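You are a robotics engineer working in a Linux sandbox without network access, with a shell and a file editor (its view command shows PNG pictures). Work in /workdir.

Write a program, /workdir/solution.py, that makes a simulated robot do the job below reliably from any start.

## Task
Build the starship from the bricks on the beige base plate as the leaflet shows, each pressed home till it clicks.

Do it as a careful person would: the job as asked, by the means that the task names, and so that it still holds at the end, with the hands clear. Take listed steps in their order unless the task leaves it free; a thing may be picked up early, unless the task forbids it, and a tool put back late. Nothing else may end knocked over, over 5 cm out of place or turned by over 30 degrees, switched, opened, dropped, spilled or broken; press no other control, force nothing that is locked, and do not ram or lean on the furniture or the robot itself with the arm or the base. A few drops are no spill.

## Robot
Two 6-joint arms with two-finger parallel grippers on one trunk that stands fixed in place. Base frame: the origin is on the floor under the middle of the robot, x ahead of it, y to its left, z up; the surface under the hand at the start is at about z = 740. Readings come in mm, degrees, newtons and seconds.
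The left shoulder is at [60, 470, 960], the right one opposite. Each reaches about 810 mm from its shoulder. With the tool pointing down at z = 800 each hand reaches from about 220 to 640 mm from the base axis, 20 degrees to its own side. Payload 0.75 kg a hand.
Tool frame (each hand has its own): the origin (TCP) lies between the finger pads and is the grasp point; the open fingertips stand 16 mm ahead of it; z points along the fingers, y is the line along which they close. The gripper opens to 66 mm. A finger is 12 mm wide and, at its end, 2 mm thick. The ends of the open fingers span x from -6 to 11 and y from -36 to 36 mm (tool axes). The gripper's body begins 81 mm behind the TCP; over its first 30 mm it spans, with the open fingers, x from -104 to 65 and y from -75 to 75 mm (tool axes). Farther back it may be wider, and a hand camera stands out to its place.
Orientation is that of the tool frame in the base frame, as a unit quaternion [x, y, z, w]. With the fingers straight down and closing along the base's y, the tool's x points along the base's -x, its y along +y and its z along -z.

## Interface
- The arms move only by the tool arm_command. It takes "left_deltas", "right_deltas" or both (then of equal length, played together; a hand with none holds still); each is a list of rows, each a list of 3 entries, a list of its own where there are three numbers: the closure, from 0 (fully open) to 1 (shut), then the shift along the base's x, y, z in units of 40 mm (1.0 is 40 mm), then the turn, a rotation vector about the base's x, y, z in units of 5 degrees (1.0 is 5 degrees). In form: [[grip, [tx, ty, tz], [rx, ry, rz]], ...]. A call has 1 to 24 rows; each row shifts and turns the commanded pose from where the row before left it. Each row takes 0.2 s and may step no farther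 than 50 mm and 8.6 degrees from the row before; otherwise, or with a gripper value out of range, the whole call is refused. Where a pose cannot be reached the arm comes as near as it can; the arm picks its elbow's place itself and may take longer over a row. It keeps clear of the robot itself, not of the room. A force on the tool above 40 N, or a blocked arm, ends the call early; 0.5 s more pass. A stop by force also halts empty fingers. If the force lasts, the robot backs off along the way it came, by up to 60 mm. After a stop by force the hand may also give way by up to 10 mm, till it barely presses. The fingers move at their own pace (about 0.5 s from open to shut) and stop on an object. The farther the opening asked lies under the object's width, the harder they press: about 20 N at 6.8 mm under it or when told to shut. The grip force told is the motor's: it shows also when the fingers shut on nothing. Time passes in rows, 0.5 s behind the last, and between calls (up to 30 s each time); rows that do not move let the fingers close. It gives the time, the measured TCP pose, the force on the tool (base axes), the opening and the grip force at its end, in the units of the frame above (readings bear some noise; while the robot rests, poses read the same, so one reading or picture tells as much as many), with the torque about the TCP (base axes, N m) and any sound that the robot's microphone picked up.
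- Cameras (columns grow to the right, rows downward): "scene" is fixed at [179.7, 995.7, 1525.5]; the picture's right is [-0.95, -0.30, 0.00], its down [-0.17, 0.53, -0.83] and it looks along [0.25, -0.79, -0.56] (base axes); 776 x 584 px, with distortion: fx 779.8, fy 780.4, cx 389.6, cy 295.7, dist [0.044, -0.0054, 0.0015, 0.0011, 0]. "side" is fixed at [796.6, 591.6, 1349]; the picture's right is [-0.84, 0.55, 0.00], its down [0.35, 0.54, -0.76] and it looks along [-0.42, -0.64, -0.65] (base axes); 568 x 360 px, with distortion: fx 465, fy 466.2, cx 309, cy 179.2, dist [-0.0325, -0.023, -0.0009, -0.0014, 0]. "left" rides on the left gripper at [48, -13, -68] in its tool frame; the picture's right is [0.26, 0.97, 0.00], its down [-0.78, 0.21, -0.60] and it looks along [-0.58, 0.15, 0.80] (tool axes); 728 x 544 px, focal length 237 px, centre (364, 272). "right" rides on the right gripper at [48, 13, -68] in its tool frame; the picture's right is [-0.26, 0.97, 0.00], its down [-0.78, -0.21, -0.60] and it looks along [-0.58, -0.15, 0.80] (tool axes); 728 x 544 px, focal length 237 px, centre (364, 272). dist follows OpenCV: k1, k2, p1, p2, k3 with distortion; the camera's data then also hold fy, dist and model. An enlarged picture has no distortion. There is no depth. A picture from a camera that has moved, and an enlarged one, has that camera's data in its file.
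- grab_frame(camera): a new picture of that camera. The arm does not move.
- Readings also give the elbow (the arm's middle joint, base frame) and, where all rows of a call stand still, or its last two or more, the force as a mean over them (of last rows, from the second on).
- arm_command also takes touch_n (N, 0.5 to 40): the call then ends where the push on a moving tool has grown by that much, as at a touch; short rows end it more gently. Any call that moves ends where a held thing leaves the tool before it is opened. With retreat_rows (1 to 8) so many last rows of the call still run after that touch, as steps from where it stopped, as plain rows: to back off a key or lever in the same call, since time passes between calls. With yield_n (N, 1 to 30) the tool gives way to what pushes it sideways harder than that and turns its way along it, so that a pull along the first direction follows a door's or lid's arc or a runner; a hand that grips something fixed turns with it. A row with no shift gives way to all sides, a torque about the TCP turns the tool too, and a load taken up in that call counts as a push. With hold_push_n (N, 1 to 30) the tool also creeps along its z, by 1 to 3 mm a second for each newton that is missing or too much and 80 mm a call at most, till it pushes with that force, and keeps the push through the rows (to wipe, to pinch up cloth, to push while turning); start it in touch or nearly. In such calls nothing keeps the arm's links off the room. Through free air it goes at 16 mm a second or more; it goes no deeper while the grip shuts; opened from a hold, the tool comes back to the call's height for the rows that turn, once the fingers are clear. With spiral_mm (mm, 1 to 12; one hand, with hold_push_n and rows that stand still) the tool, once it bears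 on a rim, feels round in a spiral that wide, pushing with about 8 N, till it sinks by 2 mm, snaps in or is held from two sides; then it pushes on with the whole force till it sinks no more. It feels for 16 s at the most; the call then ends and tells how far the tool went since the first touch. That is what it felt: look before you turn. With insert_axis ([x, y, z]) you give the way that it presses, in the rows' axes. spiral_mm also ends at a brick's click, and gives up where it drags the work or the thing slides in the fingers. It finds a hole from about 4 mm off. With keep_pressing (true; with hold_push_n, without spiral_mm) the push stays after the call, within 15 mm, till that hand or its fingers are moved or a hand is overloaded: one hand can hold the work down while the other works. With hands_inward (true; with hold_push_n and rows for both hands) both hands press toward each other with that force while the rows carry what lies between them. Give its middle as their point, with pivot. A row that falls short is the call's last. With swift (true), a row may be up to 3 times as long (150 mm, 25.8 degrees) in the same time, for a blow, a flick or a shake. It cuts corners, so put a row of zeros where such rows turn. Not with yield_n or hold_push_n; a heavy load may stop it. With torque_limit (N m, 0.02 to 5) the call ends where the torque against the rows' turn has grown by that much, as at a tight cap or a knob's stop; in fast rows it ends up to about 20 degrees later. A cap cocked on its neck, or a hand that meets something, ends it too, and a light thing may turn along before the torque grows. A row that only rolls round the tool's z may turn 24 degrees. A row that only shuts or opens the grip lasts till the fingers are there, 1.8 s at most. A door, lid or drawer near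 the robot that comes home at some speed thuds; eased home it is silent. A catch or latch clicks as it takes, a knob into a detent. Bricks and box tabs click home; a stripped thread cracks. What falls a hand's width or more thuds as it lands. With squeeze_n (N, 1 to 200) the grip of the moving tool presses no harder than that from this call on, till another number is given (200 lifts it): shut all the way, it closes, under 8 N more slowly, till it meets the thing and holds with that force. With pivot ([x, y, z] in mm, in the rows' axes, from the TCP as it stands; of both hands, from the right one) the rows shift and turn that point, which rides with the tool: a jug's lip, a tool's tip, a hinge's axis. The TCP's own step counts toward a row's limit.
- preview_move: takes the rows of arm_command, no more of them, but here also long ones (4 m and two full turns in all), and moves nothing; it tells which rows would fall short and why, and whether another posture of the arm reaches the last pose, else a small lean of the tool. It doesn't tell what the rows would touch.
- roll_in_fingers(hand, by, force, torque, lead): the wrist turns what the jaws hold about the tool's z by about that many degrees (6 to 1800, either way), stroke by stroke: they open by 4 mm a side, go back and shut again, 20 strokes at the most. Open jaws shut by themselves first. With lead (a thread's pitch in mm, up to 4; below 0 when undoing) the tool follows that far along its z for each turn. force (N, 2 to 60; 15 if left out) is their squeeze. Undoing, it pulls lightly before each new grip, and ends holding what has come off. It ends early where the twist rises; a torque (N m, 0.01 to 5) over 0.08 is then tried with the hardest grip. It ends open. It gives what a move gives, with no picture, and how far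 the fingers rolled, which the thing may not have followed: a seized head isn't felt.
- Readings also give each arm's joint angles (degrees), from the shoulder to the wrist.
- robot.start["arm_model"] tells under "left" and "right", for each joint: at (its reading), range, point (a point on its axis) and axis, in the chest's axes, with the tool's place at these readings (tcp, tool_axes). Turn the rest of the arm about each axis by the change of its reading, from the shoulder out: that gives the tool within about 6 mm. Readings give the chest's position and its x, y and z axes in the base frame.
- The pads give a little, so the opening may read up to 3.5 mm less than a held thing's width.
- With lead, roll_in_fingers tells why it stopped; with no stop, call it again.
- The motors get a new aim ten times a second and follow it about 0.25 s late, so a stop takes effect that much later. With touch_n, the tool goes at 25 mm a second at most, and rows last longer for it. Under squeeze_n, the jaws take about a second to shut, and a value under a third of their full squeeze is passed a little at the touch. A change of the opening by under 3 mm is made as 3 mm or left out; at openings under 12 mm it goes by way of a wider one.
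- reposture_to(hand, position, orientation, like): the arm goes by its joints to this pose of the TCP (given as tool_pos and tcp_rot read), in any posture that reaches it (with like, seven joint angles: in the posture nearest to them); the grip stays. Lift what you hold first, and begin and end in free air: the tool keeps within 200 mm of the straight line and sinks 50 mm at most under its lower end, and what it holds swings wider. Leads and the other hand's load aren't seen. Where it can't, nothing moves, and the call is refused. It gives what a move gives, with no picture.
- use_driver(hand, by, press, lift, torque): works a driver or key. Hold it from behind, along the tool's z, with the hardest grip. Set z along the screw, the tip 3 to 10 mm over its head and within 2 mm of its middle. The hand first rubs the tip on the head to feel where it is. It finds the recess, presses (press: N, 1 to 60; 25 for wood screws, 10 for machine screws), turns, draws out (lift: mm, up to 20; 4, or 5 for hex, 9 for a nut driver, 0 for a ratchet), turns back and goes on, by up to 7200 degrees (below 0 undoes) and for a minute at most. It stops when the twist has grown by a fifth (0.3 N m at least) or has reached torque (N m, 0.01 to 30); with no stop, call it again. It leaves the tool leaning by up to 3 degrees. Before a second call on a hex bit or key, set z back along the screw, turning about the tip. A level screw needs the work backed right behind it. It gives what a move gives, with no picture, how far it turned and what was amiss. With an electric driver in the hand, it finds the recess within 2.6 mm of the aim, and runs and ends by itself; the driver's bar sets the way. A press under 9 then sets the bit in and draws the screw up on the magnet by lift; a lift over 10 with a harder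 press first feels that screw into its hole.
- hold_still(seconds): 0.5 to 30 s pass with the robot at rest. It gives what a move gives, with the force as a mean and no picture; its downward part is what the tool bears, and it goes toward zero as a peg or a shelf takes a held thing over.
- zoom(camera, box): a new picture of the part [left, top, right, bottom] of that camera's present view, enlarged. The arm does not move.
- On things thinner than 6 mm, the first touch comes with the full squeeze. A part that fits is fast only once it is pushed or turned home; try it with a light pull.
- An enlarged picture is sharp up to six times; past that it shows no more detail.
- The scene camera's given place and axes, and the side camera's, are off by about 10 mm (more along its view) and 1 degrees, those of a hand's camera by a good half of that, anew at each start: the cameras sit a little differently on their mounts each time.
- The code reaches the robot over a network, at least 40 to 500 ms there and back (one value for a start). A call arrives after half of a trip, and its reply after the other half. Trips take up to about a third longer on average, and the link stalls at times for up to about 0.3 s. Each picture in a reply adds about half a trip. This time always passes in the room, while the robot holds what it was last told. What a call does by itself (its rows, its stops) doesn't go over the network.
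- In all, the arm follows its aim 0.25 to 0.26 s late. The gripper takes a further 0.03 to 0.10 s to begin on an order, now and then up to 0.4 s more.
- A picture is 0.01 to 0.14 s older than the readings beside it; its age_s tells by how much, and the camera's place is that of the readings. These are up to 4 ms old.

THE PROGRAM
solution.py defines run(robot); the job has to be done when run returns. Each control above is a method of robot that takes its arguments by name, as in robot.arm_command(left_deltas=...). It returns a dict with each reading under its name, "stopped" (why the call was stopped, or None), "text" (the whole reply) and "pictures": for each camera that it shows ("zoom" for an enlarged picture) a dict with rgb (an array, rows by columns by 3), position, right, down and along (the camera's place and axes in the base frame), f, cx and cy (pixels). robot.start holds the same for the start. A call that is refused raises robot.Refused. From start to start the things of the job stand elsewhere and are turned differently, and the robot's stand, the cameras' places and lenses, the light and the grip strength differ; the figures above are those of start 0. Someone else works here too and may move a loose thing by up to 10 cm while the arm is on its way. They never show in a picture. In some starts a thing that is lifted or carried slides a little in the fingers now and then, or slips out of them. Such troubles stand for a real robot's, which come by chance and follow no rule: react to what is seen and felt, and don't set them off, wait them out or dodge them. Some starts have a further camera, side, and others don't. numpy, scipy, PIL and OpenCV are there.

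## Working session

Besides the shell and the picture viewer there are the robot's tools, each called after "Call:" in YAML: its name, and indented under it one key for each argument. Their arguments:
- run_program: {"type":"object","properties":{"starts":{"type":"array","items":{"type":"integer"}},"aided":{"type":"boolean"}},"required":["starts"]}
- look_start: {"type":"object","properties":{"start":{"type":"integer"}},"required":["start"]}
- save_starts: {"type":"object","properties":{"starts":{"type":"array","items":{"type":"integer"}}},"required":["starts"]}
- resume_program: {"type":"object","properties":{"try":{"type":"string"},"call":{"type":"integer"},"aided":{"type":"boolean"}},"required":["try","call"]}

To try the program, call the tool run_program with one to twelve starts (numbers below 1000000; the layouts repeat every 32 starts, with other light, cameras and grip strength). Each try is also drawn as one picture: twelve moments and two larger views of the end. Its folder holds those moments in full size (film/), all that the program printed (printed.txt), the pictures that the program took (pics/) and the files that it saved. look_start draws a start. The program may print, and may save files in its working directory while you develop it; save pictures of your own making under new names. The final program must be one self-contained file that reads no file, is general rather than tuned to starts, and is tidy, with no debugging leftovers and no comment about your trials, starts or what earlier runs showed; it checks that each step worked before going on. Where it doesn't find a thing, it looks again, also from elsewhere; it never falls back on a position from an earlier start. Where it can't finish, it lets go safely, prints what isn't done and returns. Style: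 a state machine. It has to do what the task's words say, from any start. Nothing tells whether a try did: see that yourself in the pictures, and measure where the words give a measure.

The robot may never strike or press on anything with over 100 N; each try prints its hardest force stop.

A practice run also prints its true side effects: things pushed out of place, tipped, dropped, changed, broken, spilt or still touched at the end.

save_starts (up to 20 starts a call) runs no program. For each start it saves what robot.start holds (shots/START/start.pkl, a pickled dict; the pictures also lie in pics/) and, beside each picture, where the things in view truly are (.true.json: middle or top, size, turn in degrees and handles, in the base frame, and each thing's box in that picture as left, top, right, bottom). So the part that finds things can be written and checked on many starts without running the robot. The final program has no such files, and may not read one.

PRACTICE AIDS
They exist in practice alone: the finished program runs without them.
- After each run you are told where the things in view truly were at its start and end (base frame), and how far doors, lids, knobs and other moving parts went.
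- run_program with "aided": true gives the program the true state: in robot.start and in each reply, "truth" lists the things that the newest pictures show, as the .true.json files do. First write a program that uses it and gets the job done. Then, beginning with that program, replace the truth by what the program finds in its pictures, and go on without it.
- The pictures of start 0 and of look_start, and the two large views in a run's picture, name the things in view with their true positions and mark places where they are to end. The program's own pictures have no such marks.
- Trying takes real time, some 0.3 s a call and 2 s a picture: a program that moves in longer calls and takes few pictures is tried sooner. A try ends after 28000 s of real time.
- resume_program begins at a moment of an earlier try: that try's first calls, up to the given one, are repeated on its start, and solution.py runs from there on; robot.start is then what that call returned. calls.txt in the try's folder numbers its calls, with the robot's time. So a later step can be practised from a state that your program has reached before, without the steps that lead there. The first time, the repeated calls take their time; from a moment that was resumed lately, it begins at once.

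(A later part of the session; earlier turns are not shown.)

```bash
cd /workdir; cat src/g_plan.py; cat dev/snap.py dev/guard.py dev/timing.py
```

```text
# ---------------------------------------------------------------------------
# Choosing grips, and places to put a brick down. All choices are rated by costs.
# ---------------------------------------------------------------------------

TILTS = np.arange(-35, 51, 5)
GRIP_HEIGHT = 3.8           # of the fingertips above the bottom of a brick that is to be pressed on
RELEASE_OPENING = 24.0
SET_DOWN, FLIP, TOUCHING, HOPELESS = 7.0, 14.0, 20.0, 100.0
LEAN = np.array([9.0, 7.0])         # the roll and pitch with which a brick comes down on one corner
CORNERS = np.array([(1, 1), (1, -1), (-1, 1), (-1, -1)])


def pivot_of(shape, corner):
    """The point of a brick's underside about which it leans toward a corner."""
    return np.r_[corner * (shape.high[:2] - 3), -HEIGHT / 2]


def leaning(shape, corner, share=1.0):
    """The pose of a brick that leans toward a corner, in the frame of the upright one."""
    rotation, pivot = turn(share * np.r_[LEAN * corner[::-1] * (-1, 1), 0]), pivot_of(shape, corner)
    return pose(rotation, pivot - rotation @ pivot)


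def tips_pose(tilt):
    """The tool at heading 0, with the lowest corner of its tips at z = 0 and the pads' hold over the origin."""
    rotation = tool_rotation(0, tilt)
    tips = np.array([[x, 0, TIP] for x in TIP_X]) @ rotation.T
    return pose(rotation, [0.09 * tilt - tips[:, 0].mean(), 0, -tips[:, 2].min()])


TIPS_POSES = np.array([tips_pose(tilt) for tilt in TILTS])


def tilt_cost(tools):
    tilt = np.degrees(np.arccos((-tools[..., 2, 2]).clip(-1, 1)))
    return 0.04 * tilt + 0.0013 * tilt ** 2


def yawed(angles):
    return np.array([pose(turn(Z * angle)) for angle in angles])


def closing_axes(shape, down):
    """The axes along which a resting brick can be taken, each with its cost."""
    if shape.form == "round" and abs(down[2]) > 0.9:
        return [(turn(Z * angle) @ Y, 0.0) for angle in range(0, 180, 15)]
    if shape.form == "round":
        return [(unit(np.cross(down, Z)), 0.0), (Z, 2.0)]
    axes = [(Y, 0.0), (Z, 2.0)] + [(X, float(shape.length > 2))] * (shape.form == "box")
    return [(axis, cost) for axis, cost in axes if abs(axis @ down) < 0.1]


@functools.lru_cache(64)
def grips_on(shape, down):
    """Ways to take a resting brick: the tool's pose in the brick's frame once it is held, the same while
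    the open fingers come down (they may stand askew, and then turn the brick), the opening and a cost."""
    down, rows = np.array(down), []
    for (axis, cost), sign in itertools.product(closing_axes(shape, down), (1, -1)):
        frame = np.c_[np.cross(down, sign * axis), sign * axis, -down]
        low, high = (shape.extremes @ frame).min(0), (shape.extremes @ frame).max(0)
        middle = (np.r_[shape.studs.mean(0), 0] if axis is Z else shape.middle) @ frame
        base = pose(frame, frame @ (middle[0], (low[1] + high[1]) / 2, low[2]))
        heights = (2.2, GRIP_HEIGHT) if high[2] - low[2] < 13 else ((high[2] - low[2]) / 2 - 3.5,)
        offsets = [d for d in (0, 2, -2, 4.5, -4.5, 9, -9) if abs(d) < (high[0] - low[0]) / 2 - 3.5]
        twists = (0,) if shape.form == "round" or high[1] - low[1] > 20 else (0, 15, -15, 30, -30, 45, -45)
        for height, offset, twist in itertools.product(heights, offsets, twists):
            held, askew = (base @ pose(turn(Z * angle), (offset, 0, height)) @ TIPS_POSES for angle in (0, twist))
            opening = (high[1] - low[1]) / np.cos(np.radians(twist)) + 10 * np.tan(np.radians(abs(twist))) + 9
            extra = cost + 0.15 * abs(offset) + 0.14 * abs(twist) + 0.004 * twist ** 2 + (height < 3)
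            rows.append((held, askew, np.full(len(TILTS), opening), np.full(len(TILTS), extra)))
    return [np.concatenate(column) for column in zip(*rows)]


def flips_left(shape, downs):
    """How many times a brick that rests this way has to be turned over till it stands upright."""
    x, y, z = np.moveaxis(downs, -1, 0)
    if shape.form == "slope":
        return np.select([z < -0.9, x < -0.9, (x > 0.3) & (np.abs(y) < 0.5)], [0, 1, 1.4], 2)
    return np.select([z < -0.9, z < 0.5], [0, 1 + 0.1 * (shape.length - 2) * np.abs(x)], 2)


def tipping(shape, grips):
    """For grips (rotations) and each of the TILTS at which the brick may be let go: the flips that are left,
    and the cost of that with the fall that the brick takes."""
    tilts = np.arange(TILTS[0] - 10, TILTS[-1] + 11, 5)
    downs = np.einsum("gij,tj->gti", grips, [tool_rotation(0, tilt).T @ -Z for tilt in tilts])
    rested = roll_out(shape, downs)
    flips = flips_left(shape, rested)
    risk = np.lib.stride_tricks.sliding_window_view(flips, 5, axis=1) @ [0.15, 0.25, 0.2, 0.25, 0.15]
    fall = np.degrees(np.arccos(dot(downs, rested).clip(-1, 1)))[:, 2:-2]
    return flips[:, 2:-2], FLIP * np.maximum(risk, flips[:, 2:-2]) + 0.1 * np.maximum(fall - 3, 0)


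def with_room(costs, relief, tools, openings, keep):
    """The costs with what the hand's want of room adds; all but the best few are dropped."""
    chosen = np.argsort(costs)[:keep]
    chosen = chosen[costs[chosen] < HOPELESS]
    result = np.full(len(costs), np.inf)
    if len(chosen):
        result[chosen] = costs[chosen] + relief.costs(tools[chosen], np.broadcast_to(openings, len(costs))[chosen])
    return result


@dataclass
class Plan:
    """How a brick is taken, and for which part (None if it is only in the way)."""
    arm: Arm
    brick: Brick
    part: Part
    held: np.ndarray
    askew: np.ndarray
    opening: float
    cost: float
    cramped: bool


class Planner:
    def __init__(self, scene, arms):
        self.scene, self.arms = scene, arms

    def plate_cost(self, plate):
        """How awkward the parts that are still to come are to reach with the plate at this pose."""
        cells = np.array([plate @ shifted(part.cell, Z * (GRIP_HEIGHT - HEIGHT / 2))
                          for part in LEAFLET if part not in self.scene.built])
        tools = cells[:, None] @ (yawed((0, 180))[:, None] @ TIPS_POSES[TILTS <= 45]).reshape(-1, 4, 4)
        costs = np.min([arm.chain.strain(tools) for arm in self.arms], axis=0) + 3 * tilt_cost(tools)
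        return (costs.min(1).clip(max=TOUCHING) ** 2).mean() ** 0.5

    def lay_out(self):
        """The best of the plate's four turns, and a pose close to that where the arms reach all parts well."""
        start, options = levelled(self.scene.plate), []
        relief = Relief(self.scene.ground, start[:3, 3], self.scene.solids())
        rim = PLATE.points[~PLATE.detail] * (1.05, 1.05, 0)
        shifts = [np.zeros(3)] + [turn(Z * direction) @ X * length for direction in range(0, 360, 45) for length in (12, 24)]
        for shift, yaw in itertools.product(shifts, (0, 8, -8, 15, -15)):
            moved = nudged(start, np.r_[shift, 0, 0, yaw])
            in_the_way = np.abs(relief.gaps(apply(moved, rim), relief.heights) - PLATE_THICKNESS).max() > 2
            effort = 0.04 * np.linalg.norm(shift) + 0.06 * abs(yaw) + (0.7 + 3 * in_the_way) * bool(yaw or shift.any())
            options += [(self.plate_cost(moved @ quarter) + effort, start @ quarter, moved @ quarter)
                        for quarter in yawed((0, 90, 180, 270))]
        return min(options, key=lambda option: option[0])[1:]

    def leanings(self, arm, grips, part, cell):
        """For each corner and grip, the tool's pose with the brick leaning on that corner, and its cost.
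        The low corner has to be at the far end from a part that the brick abuts."""
        leans = np.array([shifted(leaning(part.shape, corner), Z) for corner in CORNERS])
        tools = levelled(self.scene.plate) @ cell @ leans[:, None] @ grips
        blocked = CORNERS @ (self.scene.away_from_neighbour(part) @ cell[:3, :2]) < -0.5
        return tools, np.where(blocked[:, None], np.inf, arm.chain.strain(tools) + 0.5 * tilt_cost(tools))

    def low_corners(self, arm, held, part, cell):
        """The corners on which the held brick can come down, the best first."""
        tools, costs = (column[:, 0] for column in self.leanings(arm, inverse(held)[None], part, cell))
        costs = costs + self.scene.relief(tools[0, :3, 3]).costs(tools, arm.opening + 1.5)
        return [CORNERS[k] for k in np.argsort(costs) if costs[k] <= costs.min() + 4]

    def placing(self, arm, grips, part):
        """For each grip, the cost of pressing the part on with it, and the brick's pose on the plate."""
        shape, plate = part.shape, levelled(self.scene.plate)
        tips = grips[:, :3] @ np.array([[x, 0, TIP, 1] for x in TIP_X]).T
        tilt = np.degrees(np.arctan2(-grips[:, 2, 0], -grips[:, 2, 2]))
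        hold = tips.mean(2) + 0.09 * tilt[:, None] * np.cross(Z, grips[:, :3, 1]) - shape.middle
        quality = (np.square(tips[:, 2].min(1) + HEIGHT / 2 - GRIP_HEIGHT) + 0.15 * dot(hold[:, :2], hold[:, :2])
                   + np.square(grips[:, 2, 1] / 0.05) + np.square(grips[:, 0, 1] / 0.05) * (shape.symmetry < 4))
        cells = part.cell @ yawed(range(0, 360, 360 // shape.symmetry))
        tools = (plate @ cells[:, None] @ grips).reshape(-1, 4, 4)
        leaned = np.concatenate([self.leanings(arm, grips, part, cell)[1].min(0) for cell in cells])
        costs = np.tile(quality, len(cells)) + arm.chain.strain(tools) + 3 * tilt_cost(tools) + 0.4 * leaned
        costs = with_room(costs, self.scene.relief(tools[0, :3, 3]), tools, RELEASE_OPENING, 500).reshape(len(cells), -1)
        return costs.min(0), cells[costs.argmin(0)]

    def picking(self, brick, part, at_hand=None):
        """The best way to take a brick: to press it on at once, or to put it down in a better attitude."""
        shape = brick.shape
        held, askew, openings, extra = grips_on(shape, tuple(nearest_down(shape, -brick.pose[2, :3]).round(6)))
        tools, relief = brick.pose @ askew, self.scene.relief(brick.pose[:3, 3], brick)
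        distinct, index = np.unique(held.round(4), axis=0, return_inverse=True)
        rotations, which = np.unique(distinct[:, :3, :3], axis=0, return_inverse=True)
        set_down = SET_DOWN + 4 * brick.moves + (tipping(shape, rotations)[1] + tilt_cost(TIPS_POSES)).min(1)[which.ravel()]
        for failed in brick.failed:
            extra = extra + 8 * np.exp(4 * (dot(tools[:, :3, :3], failed[:3, :3]).sum(1) - 3))
        if at_hand is not None:
            extra = extra + 2 * np.minimum(3 - dot(tools[:, :3, :3], at_hand.tool[:3, :3]).sum(1), 0.3) ** 0.5
        plans = []
        for arm in self.arms:
            after = set_down
            if part is not None:
                after = np.minimum(set_down + self.least_placing(part), self.placing(arm, distinct, part)[0])
            costs = extra + after[index.ravel()] + arm.chain.strain(tools) + tilt_cost(tools) + (at_hand not in (None, arm))
            with_hand = with_room(costs, relief, tools, openings, 1200)
            k = with_hand.argmin()
            plans.append(Plan(arm, brick, part, held[k], askew[k], openings[k], with_hand[k],
                              with_hand[k] > costs[k] + TOUCHING))
        return min(plans, key=lambda plan: plan.cost)

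    def good_grips(self, part):
        """For each arm, the best few grips with which it can press a part on, and their costs."""
        grips = np.unique(grips_on(part.shape, (0, 0, -1))[0].round(4), axis=0)
        for arm in self.arms:
            costs = self.placing(arm, grips, part)[0]
            order = np.argsort(costs)
            best = order[np.unique(grips[order, :3, :3].round(2), axis=0, return_index=True)[1]]
            best = best[costs[best] < min(costs.min() + 6, HOPELESS)]
            if len(best):
                yield arm, grips[best], costs[best]

    def least_placing(self, part):
        return min([costs.min() for _, _, costs in self.good_grips(part)], default=HOPELESS / 2)

    def outlook(self, part, places, yaws):
        """The cost of taking an upright brick from these places, at these yaws, and pressing it on."""
        result = np.full((len(places), len(yaws)), HOPELESS / 2)
        for arm, grips, costs in self.good_grips(part):
            tools = np.tile(yawed(yaws)[:, None] @ grips, (len(places), 1, 1, 1, 1))
            tools[..., :3, 3] += places[:, None, None] + Z * HEIGHT / 2
            result = np.minimum(result, (costs + arm.chain.strain(tools) + tilt_cost(tools)).min(2))
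        return result

    def setting_down(self, arm, brick, held, part):
        """The best way to put down a brick that sits in the hand like this: its cost and the tool's pose."""
        shape, yaws = brick.shape, np.arange(0, 360, 15)
        places, room = self.scene.free_spots()
        costs = (0.15 * np.maximum(shape.high[0] + 28 - room, 0) + 1000 * (room < shape.high[0] + 8)
                 + 0.004 * np.linalg.norm(places - arm.tool[:3, 3], axis=1) + 1.5 * (places[:, 2] < BOARD_Z)
                 + 0.006 * np.abs(places[:, 1]) + 1000 * (np.linalg.norm(places - arm.chain.shoulder, axis=1) > 720))
        chosen = np.argsort(costs)[:200]
        places, costs = places[chosen], costs[chosen]
        flips, tip_costs = (column[0] for column in tipping(shape, inverse(held)[None, :3, :3]))
        outlook = np.zeros((len(places), len(yaws))) if part is None else self.outlook(part, places, yaws)
        tools, totals = [], []
        for k in np.argsort(tip_costs + tilt_cost(TIPS_POSES))[:4]:
            level = pose(tool_rotation(0, TILTS[k]))
            lowest = min(apply(level @ held, shape.extremes)[:, 2].min(), apply(level, HAND)[:, 2].min() - 1.2)
            tool = np.tile(yawed(yaws) @ shifted(level, -np.r_[(level @ held)[:2, 3], lowest]), (len(places), 1, 1, 1))
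            tool[..., :3, 3] += places[:, None]
            rotation = (level @ held)[:3, :3]
            yaw = heading_of((turn_onto(rotation[:, 2], Z) @ rotation)[:, 0])
            later = outlook.min(1, keepdims=True) if flips[k] else np.roll(outlook, -round(yaw / 15), axis=1)
            tools.append(tool.reshape(-1, 4, 4))
            totals.append((costs[:, None] + later + tip_costs[k] + arm.chain.strain(tool) + tilt_cost(tool)).ravel())
        tools, totals = np.concatenate(tools), np.concatenate(totals)
        best = np.argsort(totals)[:30]
        totals = [totals[k] + self.scene.relief(tools[k, :3, 3]).costs(tools[k, None], arm.opening + 12)[0] for k in best]
        return SET_DOWN + 4 * brick.moves + min(totals), tools[best[np.argmin(totals)]]


# ---- development only: snapshots of the state, for resuming ----
import io, zlib, base64, pickle
BIG = ('ground', 'board', 'rim', 'clutter')
def freeze(b):
    special = {id(b.robot): ('robot',), id(PLATE): ('plate',), **{id(s): ('shape', n) for n, s in SHAPES.items()}, **{id(p): ('part', k) for k, p in enumerate(LEAFLET)},
               **{id(getattr(b.scene, n)): ('big', n) for n in BIG if getattr(b.scene, n) is not None}, **{id(a.lens.rgb): ('rgb', a.lens.rgb.shape) for a in b.arms},
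               **{id(a.lens.free): ('free', a.lens.free.shape) for a in b.arms}, **{id(a.reply): ('reply',) for a in b.arms}}
    class P(pickle.Pickler):
        def persistent_id(self, o):
            if isinstance(o, type) and globals().get(o.__name__) is o and o is not Counter: return ('cls', o.__name__)
            return special.get(id(o))
    f = io.BytesIO(); P(f, 4).dump(b); return f.getvalue()
def thaw(data, big, robot):
    class U(pickle.Unpickler):
        def persistent_load(self, p):
            k = p[0]
            return (robot if k == 'robot' else PLATE if k == 'plate' else SHAPES[p[1]] if k == 'shape' else LEAFLET[p[1]] if k == 'part' else big[p[1]] if k == 'big' else
                    np.zeros(p[1], np.uint8) if k == 'rgb' else np.ones(p[1], np.uint8) if k == 'free' else dict(robot.start, stopped=None) if k == 'reply' else globals()[p[1]])
    return U(io.BytesIO(data)).load()

# ---- development only: abort guards ----
TIME_LIMIT = 1700
PROGRESS = [0, 0]
@wrap_(Builder, 'find_plate')
def _(inner, self):
    r = inner(self)
    if r is None: raise RuntimeError('plate lost')
    return r
@wrap_(Builder, 'again')
def _(inner, self, name, limit):
    t, n = self.arm.reply['time'], len(self.scene.built)
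    if n > PROGRESS[0]: PROGRESS[:] = n, t
    if t - PROGRESS[1] > (300 if n else 560): raise RuntimeError('no progress')
    return inner(self, name, limit)

# ---- development only: real time by kind of call ----
REAL = Counter()
class Timed:
    def __init__(self, robot): self.__dict__['r'] = robot
    def __getattr__(self, name):
        f = getattr(self.r, name)
        if name not in ('zoom', 'arm_command', 'reposture_to', 'hold_still'): return f
        def g(**k):
            t = time.time(); r = f(**k); REAL[name] += time.time() - t; REAL[name + '#'] += 1; return r
        return g
_run = run
def run(robot):
    log('started', time.strftime('%H:%M:%S')); _run(Timed(robot)); log({k: round(v) for k, v in REAL.items()}, 'cpu', round(time.process_time()), time.strftime('%H:%M:%S'))
```

```bash
cd /workdir; cat src/c_picture.py; sed -n 88,108p src/d_arm.py
```

```text
# ---------------------------------------------------------------------------
# Pictures, and fitting shapes to their edges
# ---------------------------------------------------------------------------


def sample(image, spots):
    """Values of the image at an array (..., 2) of pixel places; zero outside."""
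    flat = np.float32(spots).reshape(-1, 2)
    rows = np.pad(flat, ((0, -len(flat) % 512 + 512), (0, 0))).reshape(-1, 512, 2)
    values = cv2.remap(image, rows, None, cv2.INTER_LINEAR, borderMode=cv2.BORDER_CONSTANT)
    return values.reshape(-1, *image.shape[2:])[:len(flat)].reshape(*spots.shape[:-1], *image.shape[2:])


def brightened(rgb):
    """The image with its dark tones spread out."""
    return np.float32(255 * (np.arange(256) / 255) ** 0.7)[rgb]


class Picture:
    """An image with its pinhole camera; 'free' marks the pixels that show the scene."""

    def __init__(self, rgb, focal, centre, camera, free=None):
        self.rgb, self.focal, self.centre, self.camera = rgb, focal, np.array(centre, float), camera
        self.size = np.array(rgb.shape[1::-1])
        self.free = np.ones(rgb.shape[:2], np.uint8) if free is None else free
        self.gradients = []

    @property
    def eye(self):
        return self.camera[:3, 3]

    def unmasked(self):
        return self.masked(None)

    def masked(self, free):
        other = Picture(self.rgb, self.focal, self.centre, self.camera, free)
        other.gradients = self.gradients
        return other

    def without(self, bodies, margin):
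        """The picture with convex bodies (their corners) masked out, and so many degrees around them."""
        return self.masked(self.free & ~self.covered(bodies, self.focal * np.radians(margin)))

    def covered(self, bodies, margin=0):
        """The pixels that convex bodies (their corners) cover, with a margin in pixels that may be negative."""
        mask = np.zeros_like(self.free)
        for corners in bodies:
            outline = cv2.convexHull(np.int32(self.project(corners).clip(-9999, 9999)))
            cv2.fillConvexPoly(mask, outline, 1)
            cv2.polylines(mask, [outline], True, int(margin >= 0), int(2 * abs(margin)) + 1)
        return mask > 0

    def matrix(self):
        return np.array([[self.focal, 0, self.centre[0]], [0, self.focal, self.centre[1]], [0, 0, 1]])

    def project(self, points):
        local = apply(inverse(self.camera), points)
        return local[..., :2] / np.maximum(local[..., 2:], 1e-3) * self.focal + self.centre

    def ray(self, pixel):
        flat = (np.asarray(pixel, float) - self.centre) / self.focal
        return np.concatenate([flat, np.ones_like(flat[..., :1])], -1) @ self.camera[:3, :3].T

    def on_level(self, pixel, height):
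        ray = self.ray(pixel)
        return self.eye + ray * (height - self.eye[2]) / ray[..., 2:]

    def shows(self, points):
        return sample(self.free, self.project(points)) > 0

    def scale_at(self, point):
        """Pixels per mm at a point."""
        return self.focal / max(apply(inverse(self.camera), point)[2], 1.0)

    def redrawn(self, camera, focal, centre, size, scale):
        """The view from the same eye with other axes and another lens; scale is new pixels per old pixel."""
        new = Picture(np.zeros((size[1], size[0], 3), np.float32), focal, centre, camera)
        warp = new.matrix() @ camera[:3, :3].T @ self.camera[:3, :3] @ np.linalg.inv(self.matrix())
        source = np.float32(self.rgb)
        if scale < 0.9:
            source = cv2.GaussianBlur(source, (0, 0), 0.45 / scale)
        new.rgb = cv2.warpPerspective(source, warp, size, flags=cv2.INTER_CUBIC, borderMode=cv2.BORDER_REPLICATE)
        new.free = cv2.warpPerspective(self.free, warp, size, flags=cv2.INTER_NEAREST)
        return new

    def aimed(self, point, radius, scale):
        """A cut-out that looks straight at a point, so many mm around it, at so many pixels per mm."""
        rotation = turn_onto(self.camera[:3, 2], unit(point - self.eye)) @ self.camera[:3, :3]
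        half = int(radius * scale)
        return self.redrawn(pose(rotation, self.eye), scale * np.linalg.norm(point - self.eye), (half, half),
                            (2 * half + 1, 2 * half + 1), scale / self.scale_at(point))

    def overhead(self, where, radius, scale):
        """A cut-out that looks straight down on the x-y plane of a pose, with y running up."""
        eye, half = apply(inverse(where), self.eye), int(radius * scale)
        return self.redrawn(where @ pose(np.diag([1.0, -1, -1]), eye), scale * eye[2], half + scale * eye[:2] * (1, -1),
                            (2 * half + 1, 2 * half + 1), scale / self.scale_at(where[:3, 3]))

    def slopes(self):
        """The colour gradients along columns and rows, in units of the picture's grain."""
        if not self.gradients:
            smooth = cv2.GaussianBlur(np.float32(self.rgb), (0, 0), 1.0)
            slopes = [cv2.Sobel(smooth, cv2.CV_32F, *order, scale=1 / 8) for order in ((1, 0), (0, 1))]
            slopes = [g - cv2.GaussianBlur(np.clip(g, -1.5, 1.5), (0, 0), 4) for g in slopes]
            size = np.sqrt((slopes[0] ** 2 + slopes[1] ** 2).sum(2))[self.free > 0]
            grain = max(np.percentile(size, 35), 0.25) if size.size else 1.0
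            self.gradients += [g / grain for g in slopes]
        return self.gradients

    def edge_strength(self, spots, normals):
        """How sharply the colour changes along the normals, and not across them. spots: (n, steps, 3, 2)."""
        gx, gy = (sample(g, spots).mean(2) for g in self.slopes())
        nx, ny = normals[:, 0, None, None], normals[:, 1, None, None]
        along, across = ((gx * nx + gy * ny) ** 2).sum(2), ((gy * nx - gx * ny) ** 2).sum(2)
        return np.sqrt(np.maximum(along - 2 * across, 0))


def belief(strength):
    """From 0 (grain) to 1 (surely an edge)."""
    return strength ** 2 / (strength ** 2 + 9)


def visible_edges(picture, parts, where, blockers=(), details=True):
    """Edge points of a group of (solid, pose in the group) that the picture shows, in the group's frame."""
    eye = apply(inverse(where), picture.eye)
    others = [(s, inverse(p), 0.0) for s, p in parts] + [(s, inverse(p) @ where, m) for s, p, m in blockers]
    found = []
    for index, (solid, local) in enumerate(parts):
        points, tangents, weights, detail = solid.edges(apply(inverse(local), eye))
        points, tangents = apply(local, points), tangents @ local[:3, :3].T
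        keep = picture.shows(apply(where, points)) & (details | ~detail)
        for k, (other, into, margin) in enumerate(others):
            if k != index and keep.any():
                keep[keep] = ~other.hides(apply(into, eye), apply(into, points[keep]), margin)
        found.append((points[keep], tangents[keep], weights[keep], detail[keep], np.full(keep.sum(), index)))
    return [np.concatenate(column) for column in zip(*found)]


def part_in_view(picture, shape, where, blockers):
    """How much of the edges that face the camera is neither hidden nor outside the picture."""
    facing = shape.edges(apply(inverse(where), picture.eye))[2]
    return visible_edges(picture, [(shape, np.eye(4))], where, blockers)[2].sum() / facing.sum()


def search_edges(picture, points, tangents, reach):
    """For each point: its pixel, the edge's normal, and the offset and belief of the best edge within reach."""
    pixels = picture.project(points)
    along = unit(picture.project(points + 0.1 * tangents) - pixels)
    normals = np.c_[-along[:, 1], along[:, 0]]
    steps = np.arange(-np.ceil(reach) - 1, np.ceil(reach) + 2)
    spots = (pixels[:, None, None] + steps[None, :, None, None] * normals[:, None, None]
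             + np.array([-1.5, 0, 1.5])[None, None, :, None] * along[:, None, None])
    strength = picture.edge_strength(spots, normals)
    before, here, after = strength[:, :-2], strength[:, 1:-1], strength[:, 2:]
    offsets = steps[1:-1] + (0.5 * (after - before) / np.maximum(2 * here - before - after, 1e-6)).clip(-0.5, 0.5)
    beliefs = belief(here) * (here >= before) * (here >= after)
    best = (beliefs * here ** 0.15 * np.exp(-(offsets / reach) ** 2)).argmax(1)
    rows = np.arange(len(points))
    return pixels, normals, offsets[rows, best], beliefs[rows, best]


def pixel_rates(picture, points, normals):
    """How far each point moves along its normal in the picture per mm of shift along the outer axes."""
    local = apply(inverse(picture.camera), points)
    rates = np.c_[normals, -(normals * local[:, :2]).sum(1) / local[:, 2]] * picture.focal / local[:, 2:]
    return rates @ picture.camera[:3, :3].T


@dataclass
class Fit:
    pose: np.ndarray
    score: float = -1e9     # mm of edge found, less a toll for what is missing
    share: float = 0.0      # part of all edges that is found
    outline: float = 0.0    # the same for the bodies' own edges, without studs
    weakest: float = 0.0    # the same for those of the outline's edges that run in the worst direction

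    @property
    def sure(self):
        return self.share > 0.7 and self.weakest > 0.56


def rate_pose(picture, parts, where, blockers=(), slack=0.25):
    """How well the edges of the parts, at this pose, lie on edges in the picture."""
    points, tangents, weights, detail, _ = visible_edges(picture, parts, where, blockers)
    if len(points) < 8:
        return Fit(where)
    reach = max(1.2, slack * picture.scale_at(where[:3, 3]))
    _, normals, offsets, beliefs = search_edges(picture, apply(where, points), tangents @ where[:3, :3].T, 1.5 * reach)
    found = beliefs * np.exp(-0.5 * (offsets / reach) ** 2)

    def share(counted):
        return (weights * counted) @ found / max(weights @ counted, 1e-6)

    weakest = min(share(~detail * (normals @ (np.cos(a), np.sin(a))) ** 6) for a in np.arange(8) * np.pi / 8)
    return Fit(where, weights @ (found - 0.5), share(np.ones(len(found))), share(~detail), weakest)


def fit_pose(picture, parts, where, spread, reaches, blockers=(), prior=None, details=True):
    """Moves a group of solids till its edges lie on the picture's.

    spread: how far (mm, degrees; six numbers or a stiffness matrix) the pose may be from the prior.
    reaches: how far, in mm, edges are looked for in each round.
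    """
    prior = where if prior is None else prior
    stiffness = np.diag(1 / np.square(spread)) if np.ndim(spread) == 1 else spread
    scale = picture.scale_at(where[:3, 3])
    for index, reach in enumerate(reaches):
        if index == 0 or len(parts) == 1:
            local, tangents, weights, _, _ = visible_edges(picture, parts, where, blockers, details)
        if len(local) < 8:
            return Fit(where)
        reach, points = max(1.5, reach * scale), apply(where, local)
        _, normals, offsets, beliefs = search_edges(picture, points, tangents @ where[:3, :3].T, reach)
        rates = pixel_rates(picture, points, normals)
        jacobian = np.c_[rates, np.radians(np.cross(points - where[:3, 3], rates))]
        step, drift = np.zeros(6), difference(where, prior)
        for tolerance in reach * np.array([0.7, 0.4, 0.25, 0.2]):
            misfit = (offsets - jacobian @ step) / max(tolerance, 0.5)
            trust = weights * beliefs ** 2 / (1 + misfit ** 2) ** 2 / max(1.0, 0.4 * reach) ** 2
            step = np.linalg.solve(jacobian.T * trust @ jacobian + stiffness,
                                   jacobian.T @ (trust * offsets) - stiffness @ drift)
        where = nudged(where, step)
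    return rate_pose(picture, parts, where, blockers)


class EdgeMaps:
    """A picture's edges, sorted by direction and widened, for trying many poses at once."""
    DIRECTIONS = 12

    def __init__(self, picture, widen, reach, toll=0.4):
        self.picture, self.reach = picture, reach
        gx, gy = picture.slopes()
        xx, xy, yy = (gx * gx).sum(2), (gx * gy).sum(2), (gy * gy).sum(2)
        maps = []
        for a in np.arange(self.DIRECTIONS) * np.pi / self.DIRECTIONS:
            along = xx * np.cos(a) ** 2 + 2 * xy * np.cos(a) * np.sin(a) + yy * np.sin(a) ** 2
            found = belief(np.sqrt(np.maximum(along - 5 * (xx + yy - along), 0))).astype(np.float32)
            if widen > 1:
                found = cv2.dilate(found, np.ones((widen, widen), np.uint8))
            found = (cv2.GaussianBlur(found, (0, 0), 0.7) - toll) * picture.free
            maps.append(np.pad(found, reach))
        self.windows = np.lib.stride_tricks.sliding_window_view(np.array(maps), (2 * reach + 1,) * 2, axis=(1, 2))

    def scores(self, points, tangents, weights):
        """The score of these edge points for each shift of up to 'reach' pixels."""
        pixels = self.picture.project(points)
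        along = self.picture.project(points + 0.1 * tangents) - pixels
        direction = np.round(np.arctan2(along[:, 0], -along[:, 1]) / np.pi * self.DIRECTIONS).astype(int)
        pixels = np.round(pixels).astype(int)
        inside = ((pixels >= 0) & (pixels < self.picture.size)).all(1)
        windows = self.windows[direction[inside] % self.DIRECTIONS, pixels[inside, 1], pixels[inside, 0]]
        return np.tensordot(np.float32(weights[inside]), windows, 1)

    def best_shift(self, points, tangents, weights):
        scores = self.scores(points, tangents, weights)
        row, column = np.unravel_index(scores.argmax(), scores.shape)
        return scores[row, column], np.array([column, row]) - self.reach

    def tool(self, joints):
        return self.forward(joints)[0]

    def solve(self, target, seed=None):
        """Joint angles for a pose of the tool."""
        joints = self.joints_of(self.bends(target)[0]) if seed is None else np.array(seed, float)
        for _ in range(30):
            tool, rates = self.forward(joints)
            error = difference(target, tool)
            if np.abs(error).max() < 1e-3:
                break
            step = np.linalg.solve(rates.T @ rates + 1e-4 * np.eye(6), rates.T @ error)
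            joints += step * min(1.0, 15 / np.abs(step).max())
        return joints

    def joints_of(self, bends):
        return self.rest + self.senses * (bends - self.home_bends)

    def bends(self, tools):
        """For poses of the tool: the six angles of the arm's posture, and the distance from shoulder to wrist."""
        reach = tools[..., :3, :3] @ self.wrist + tools[..., :3, 3] - self.shoulder
```

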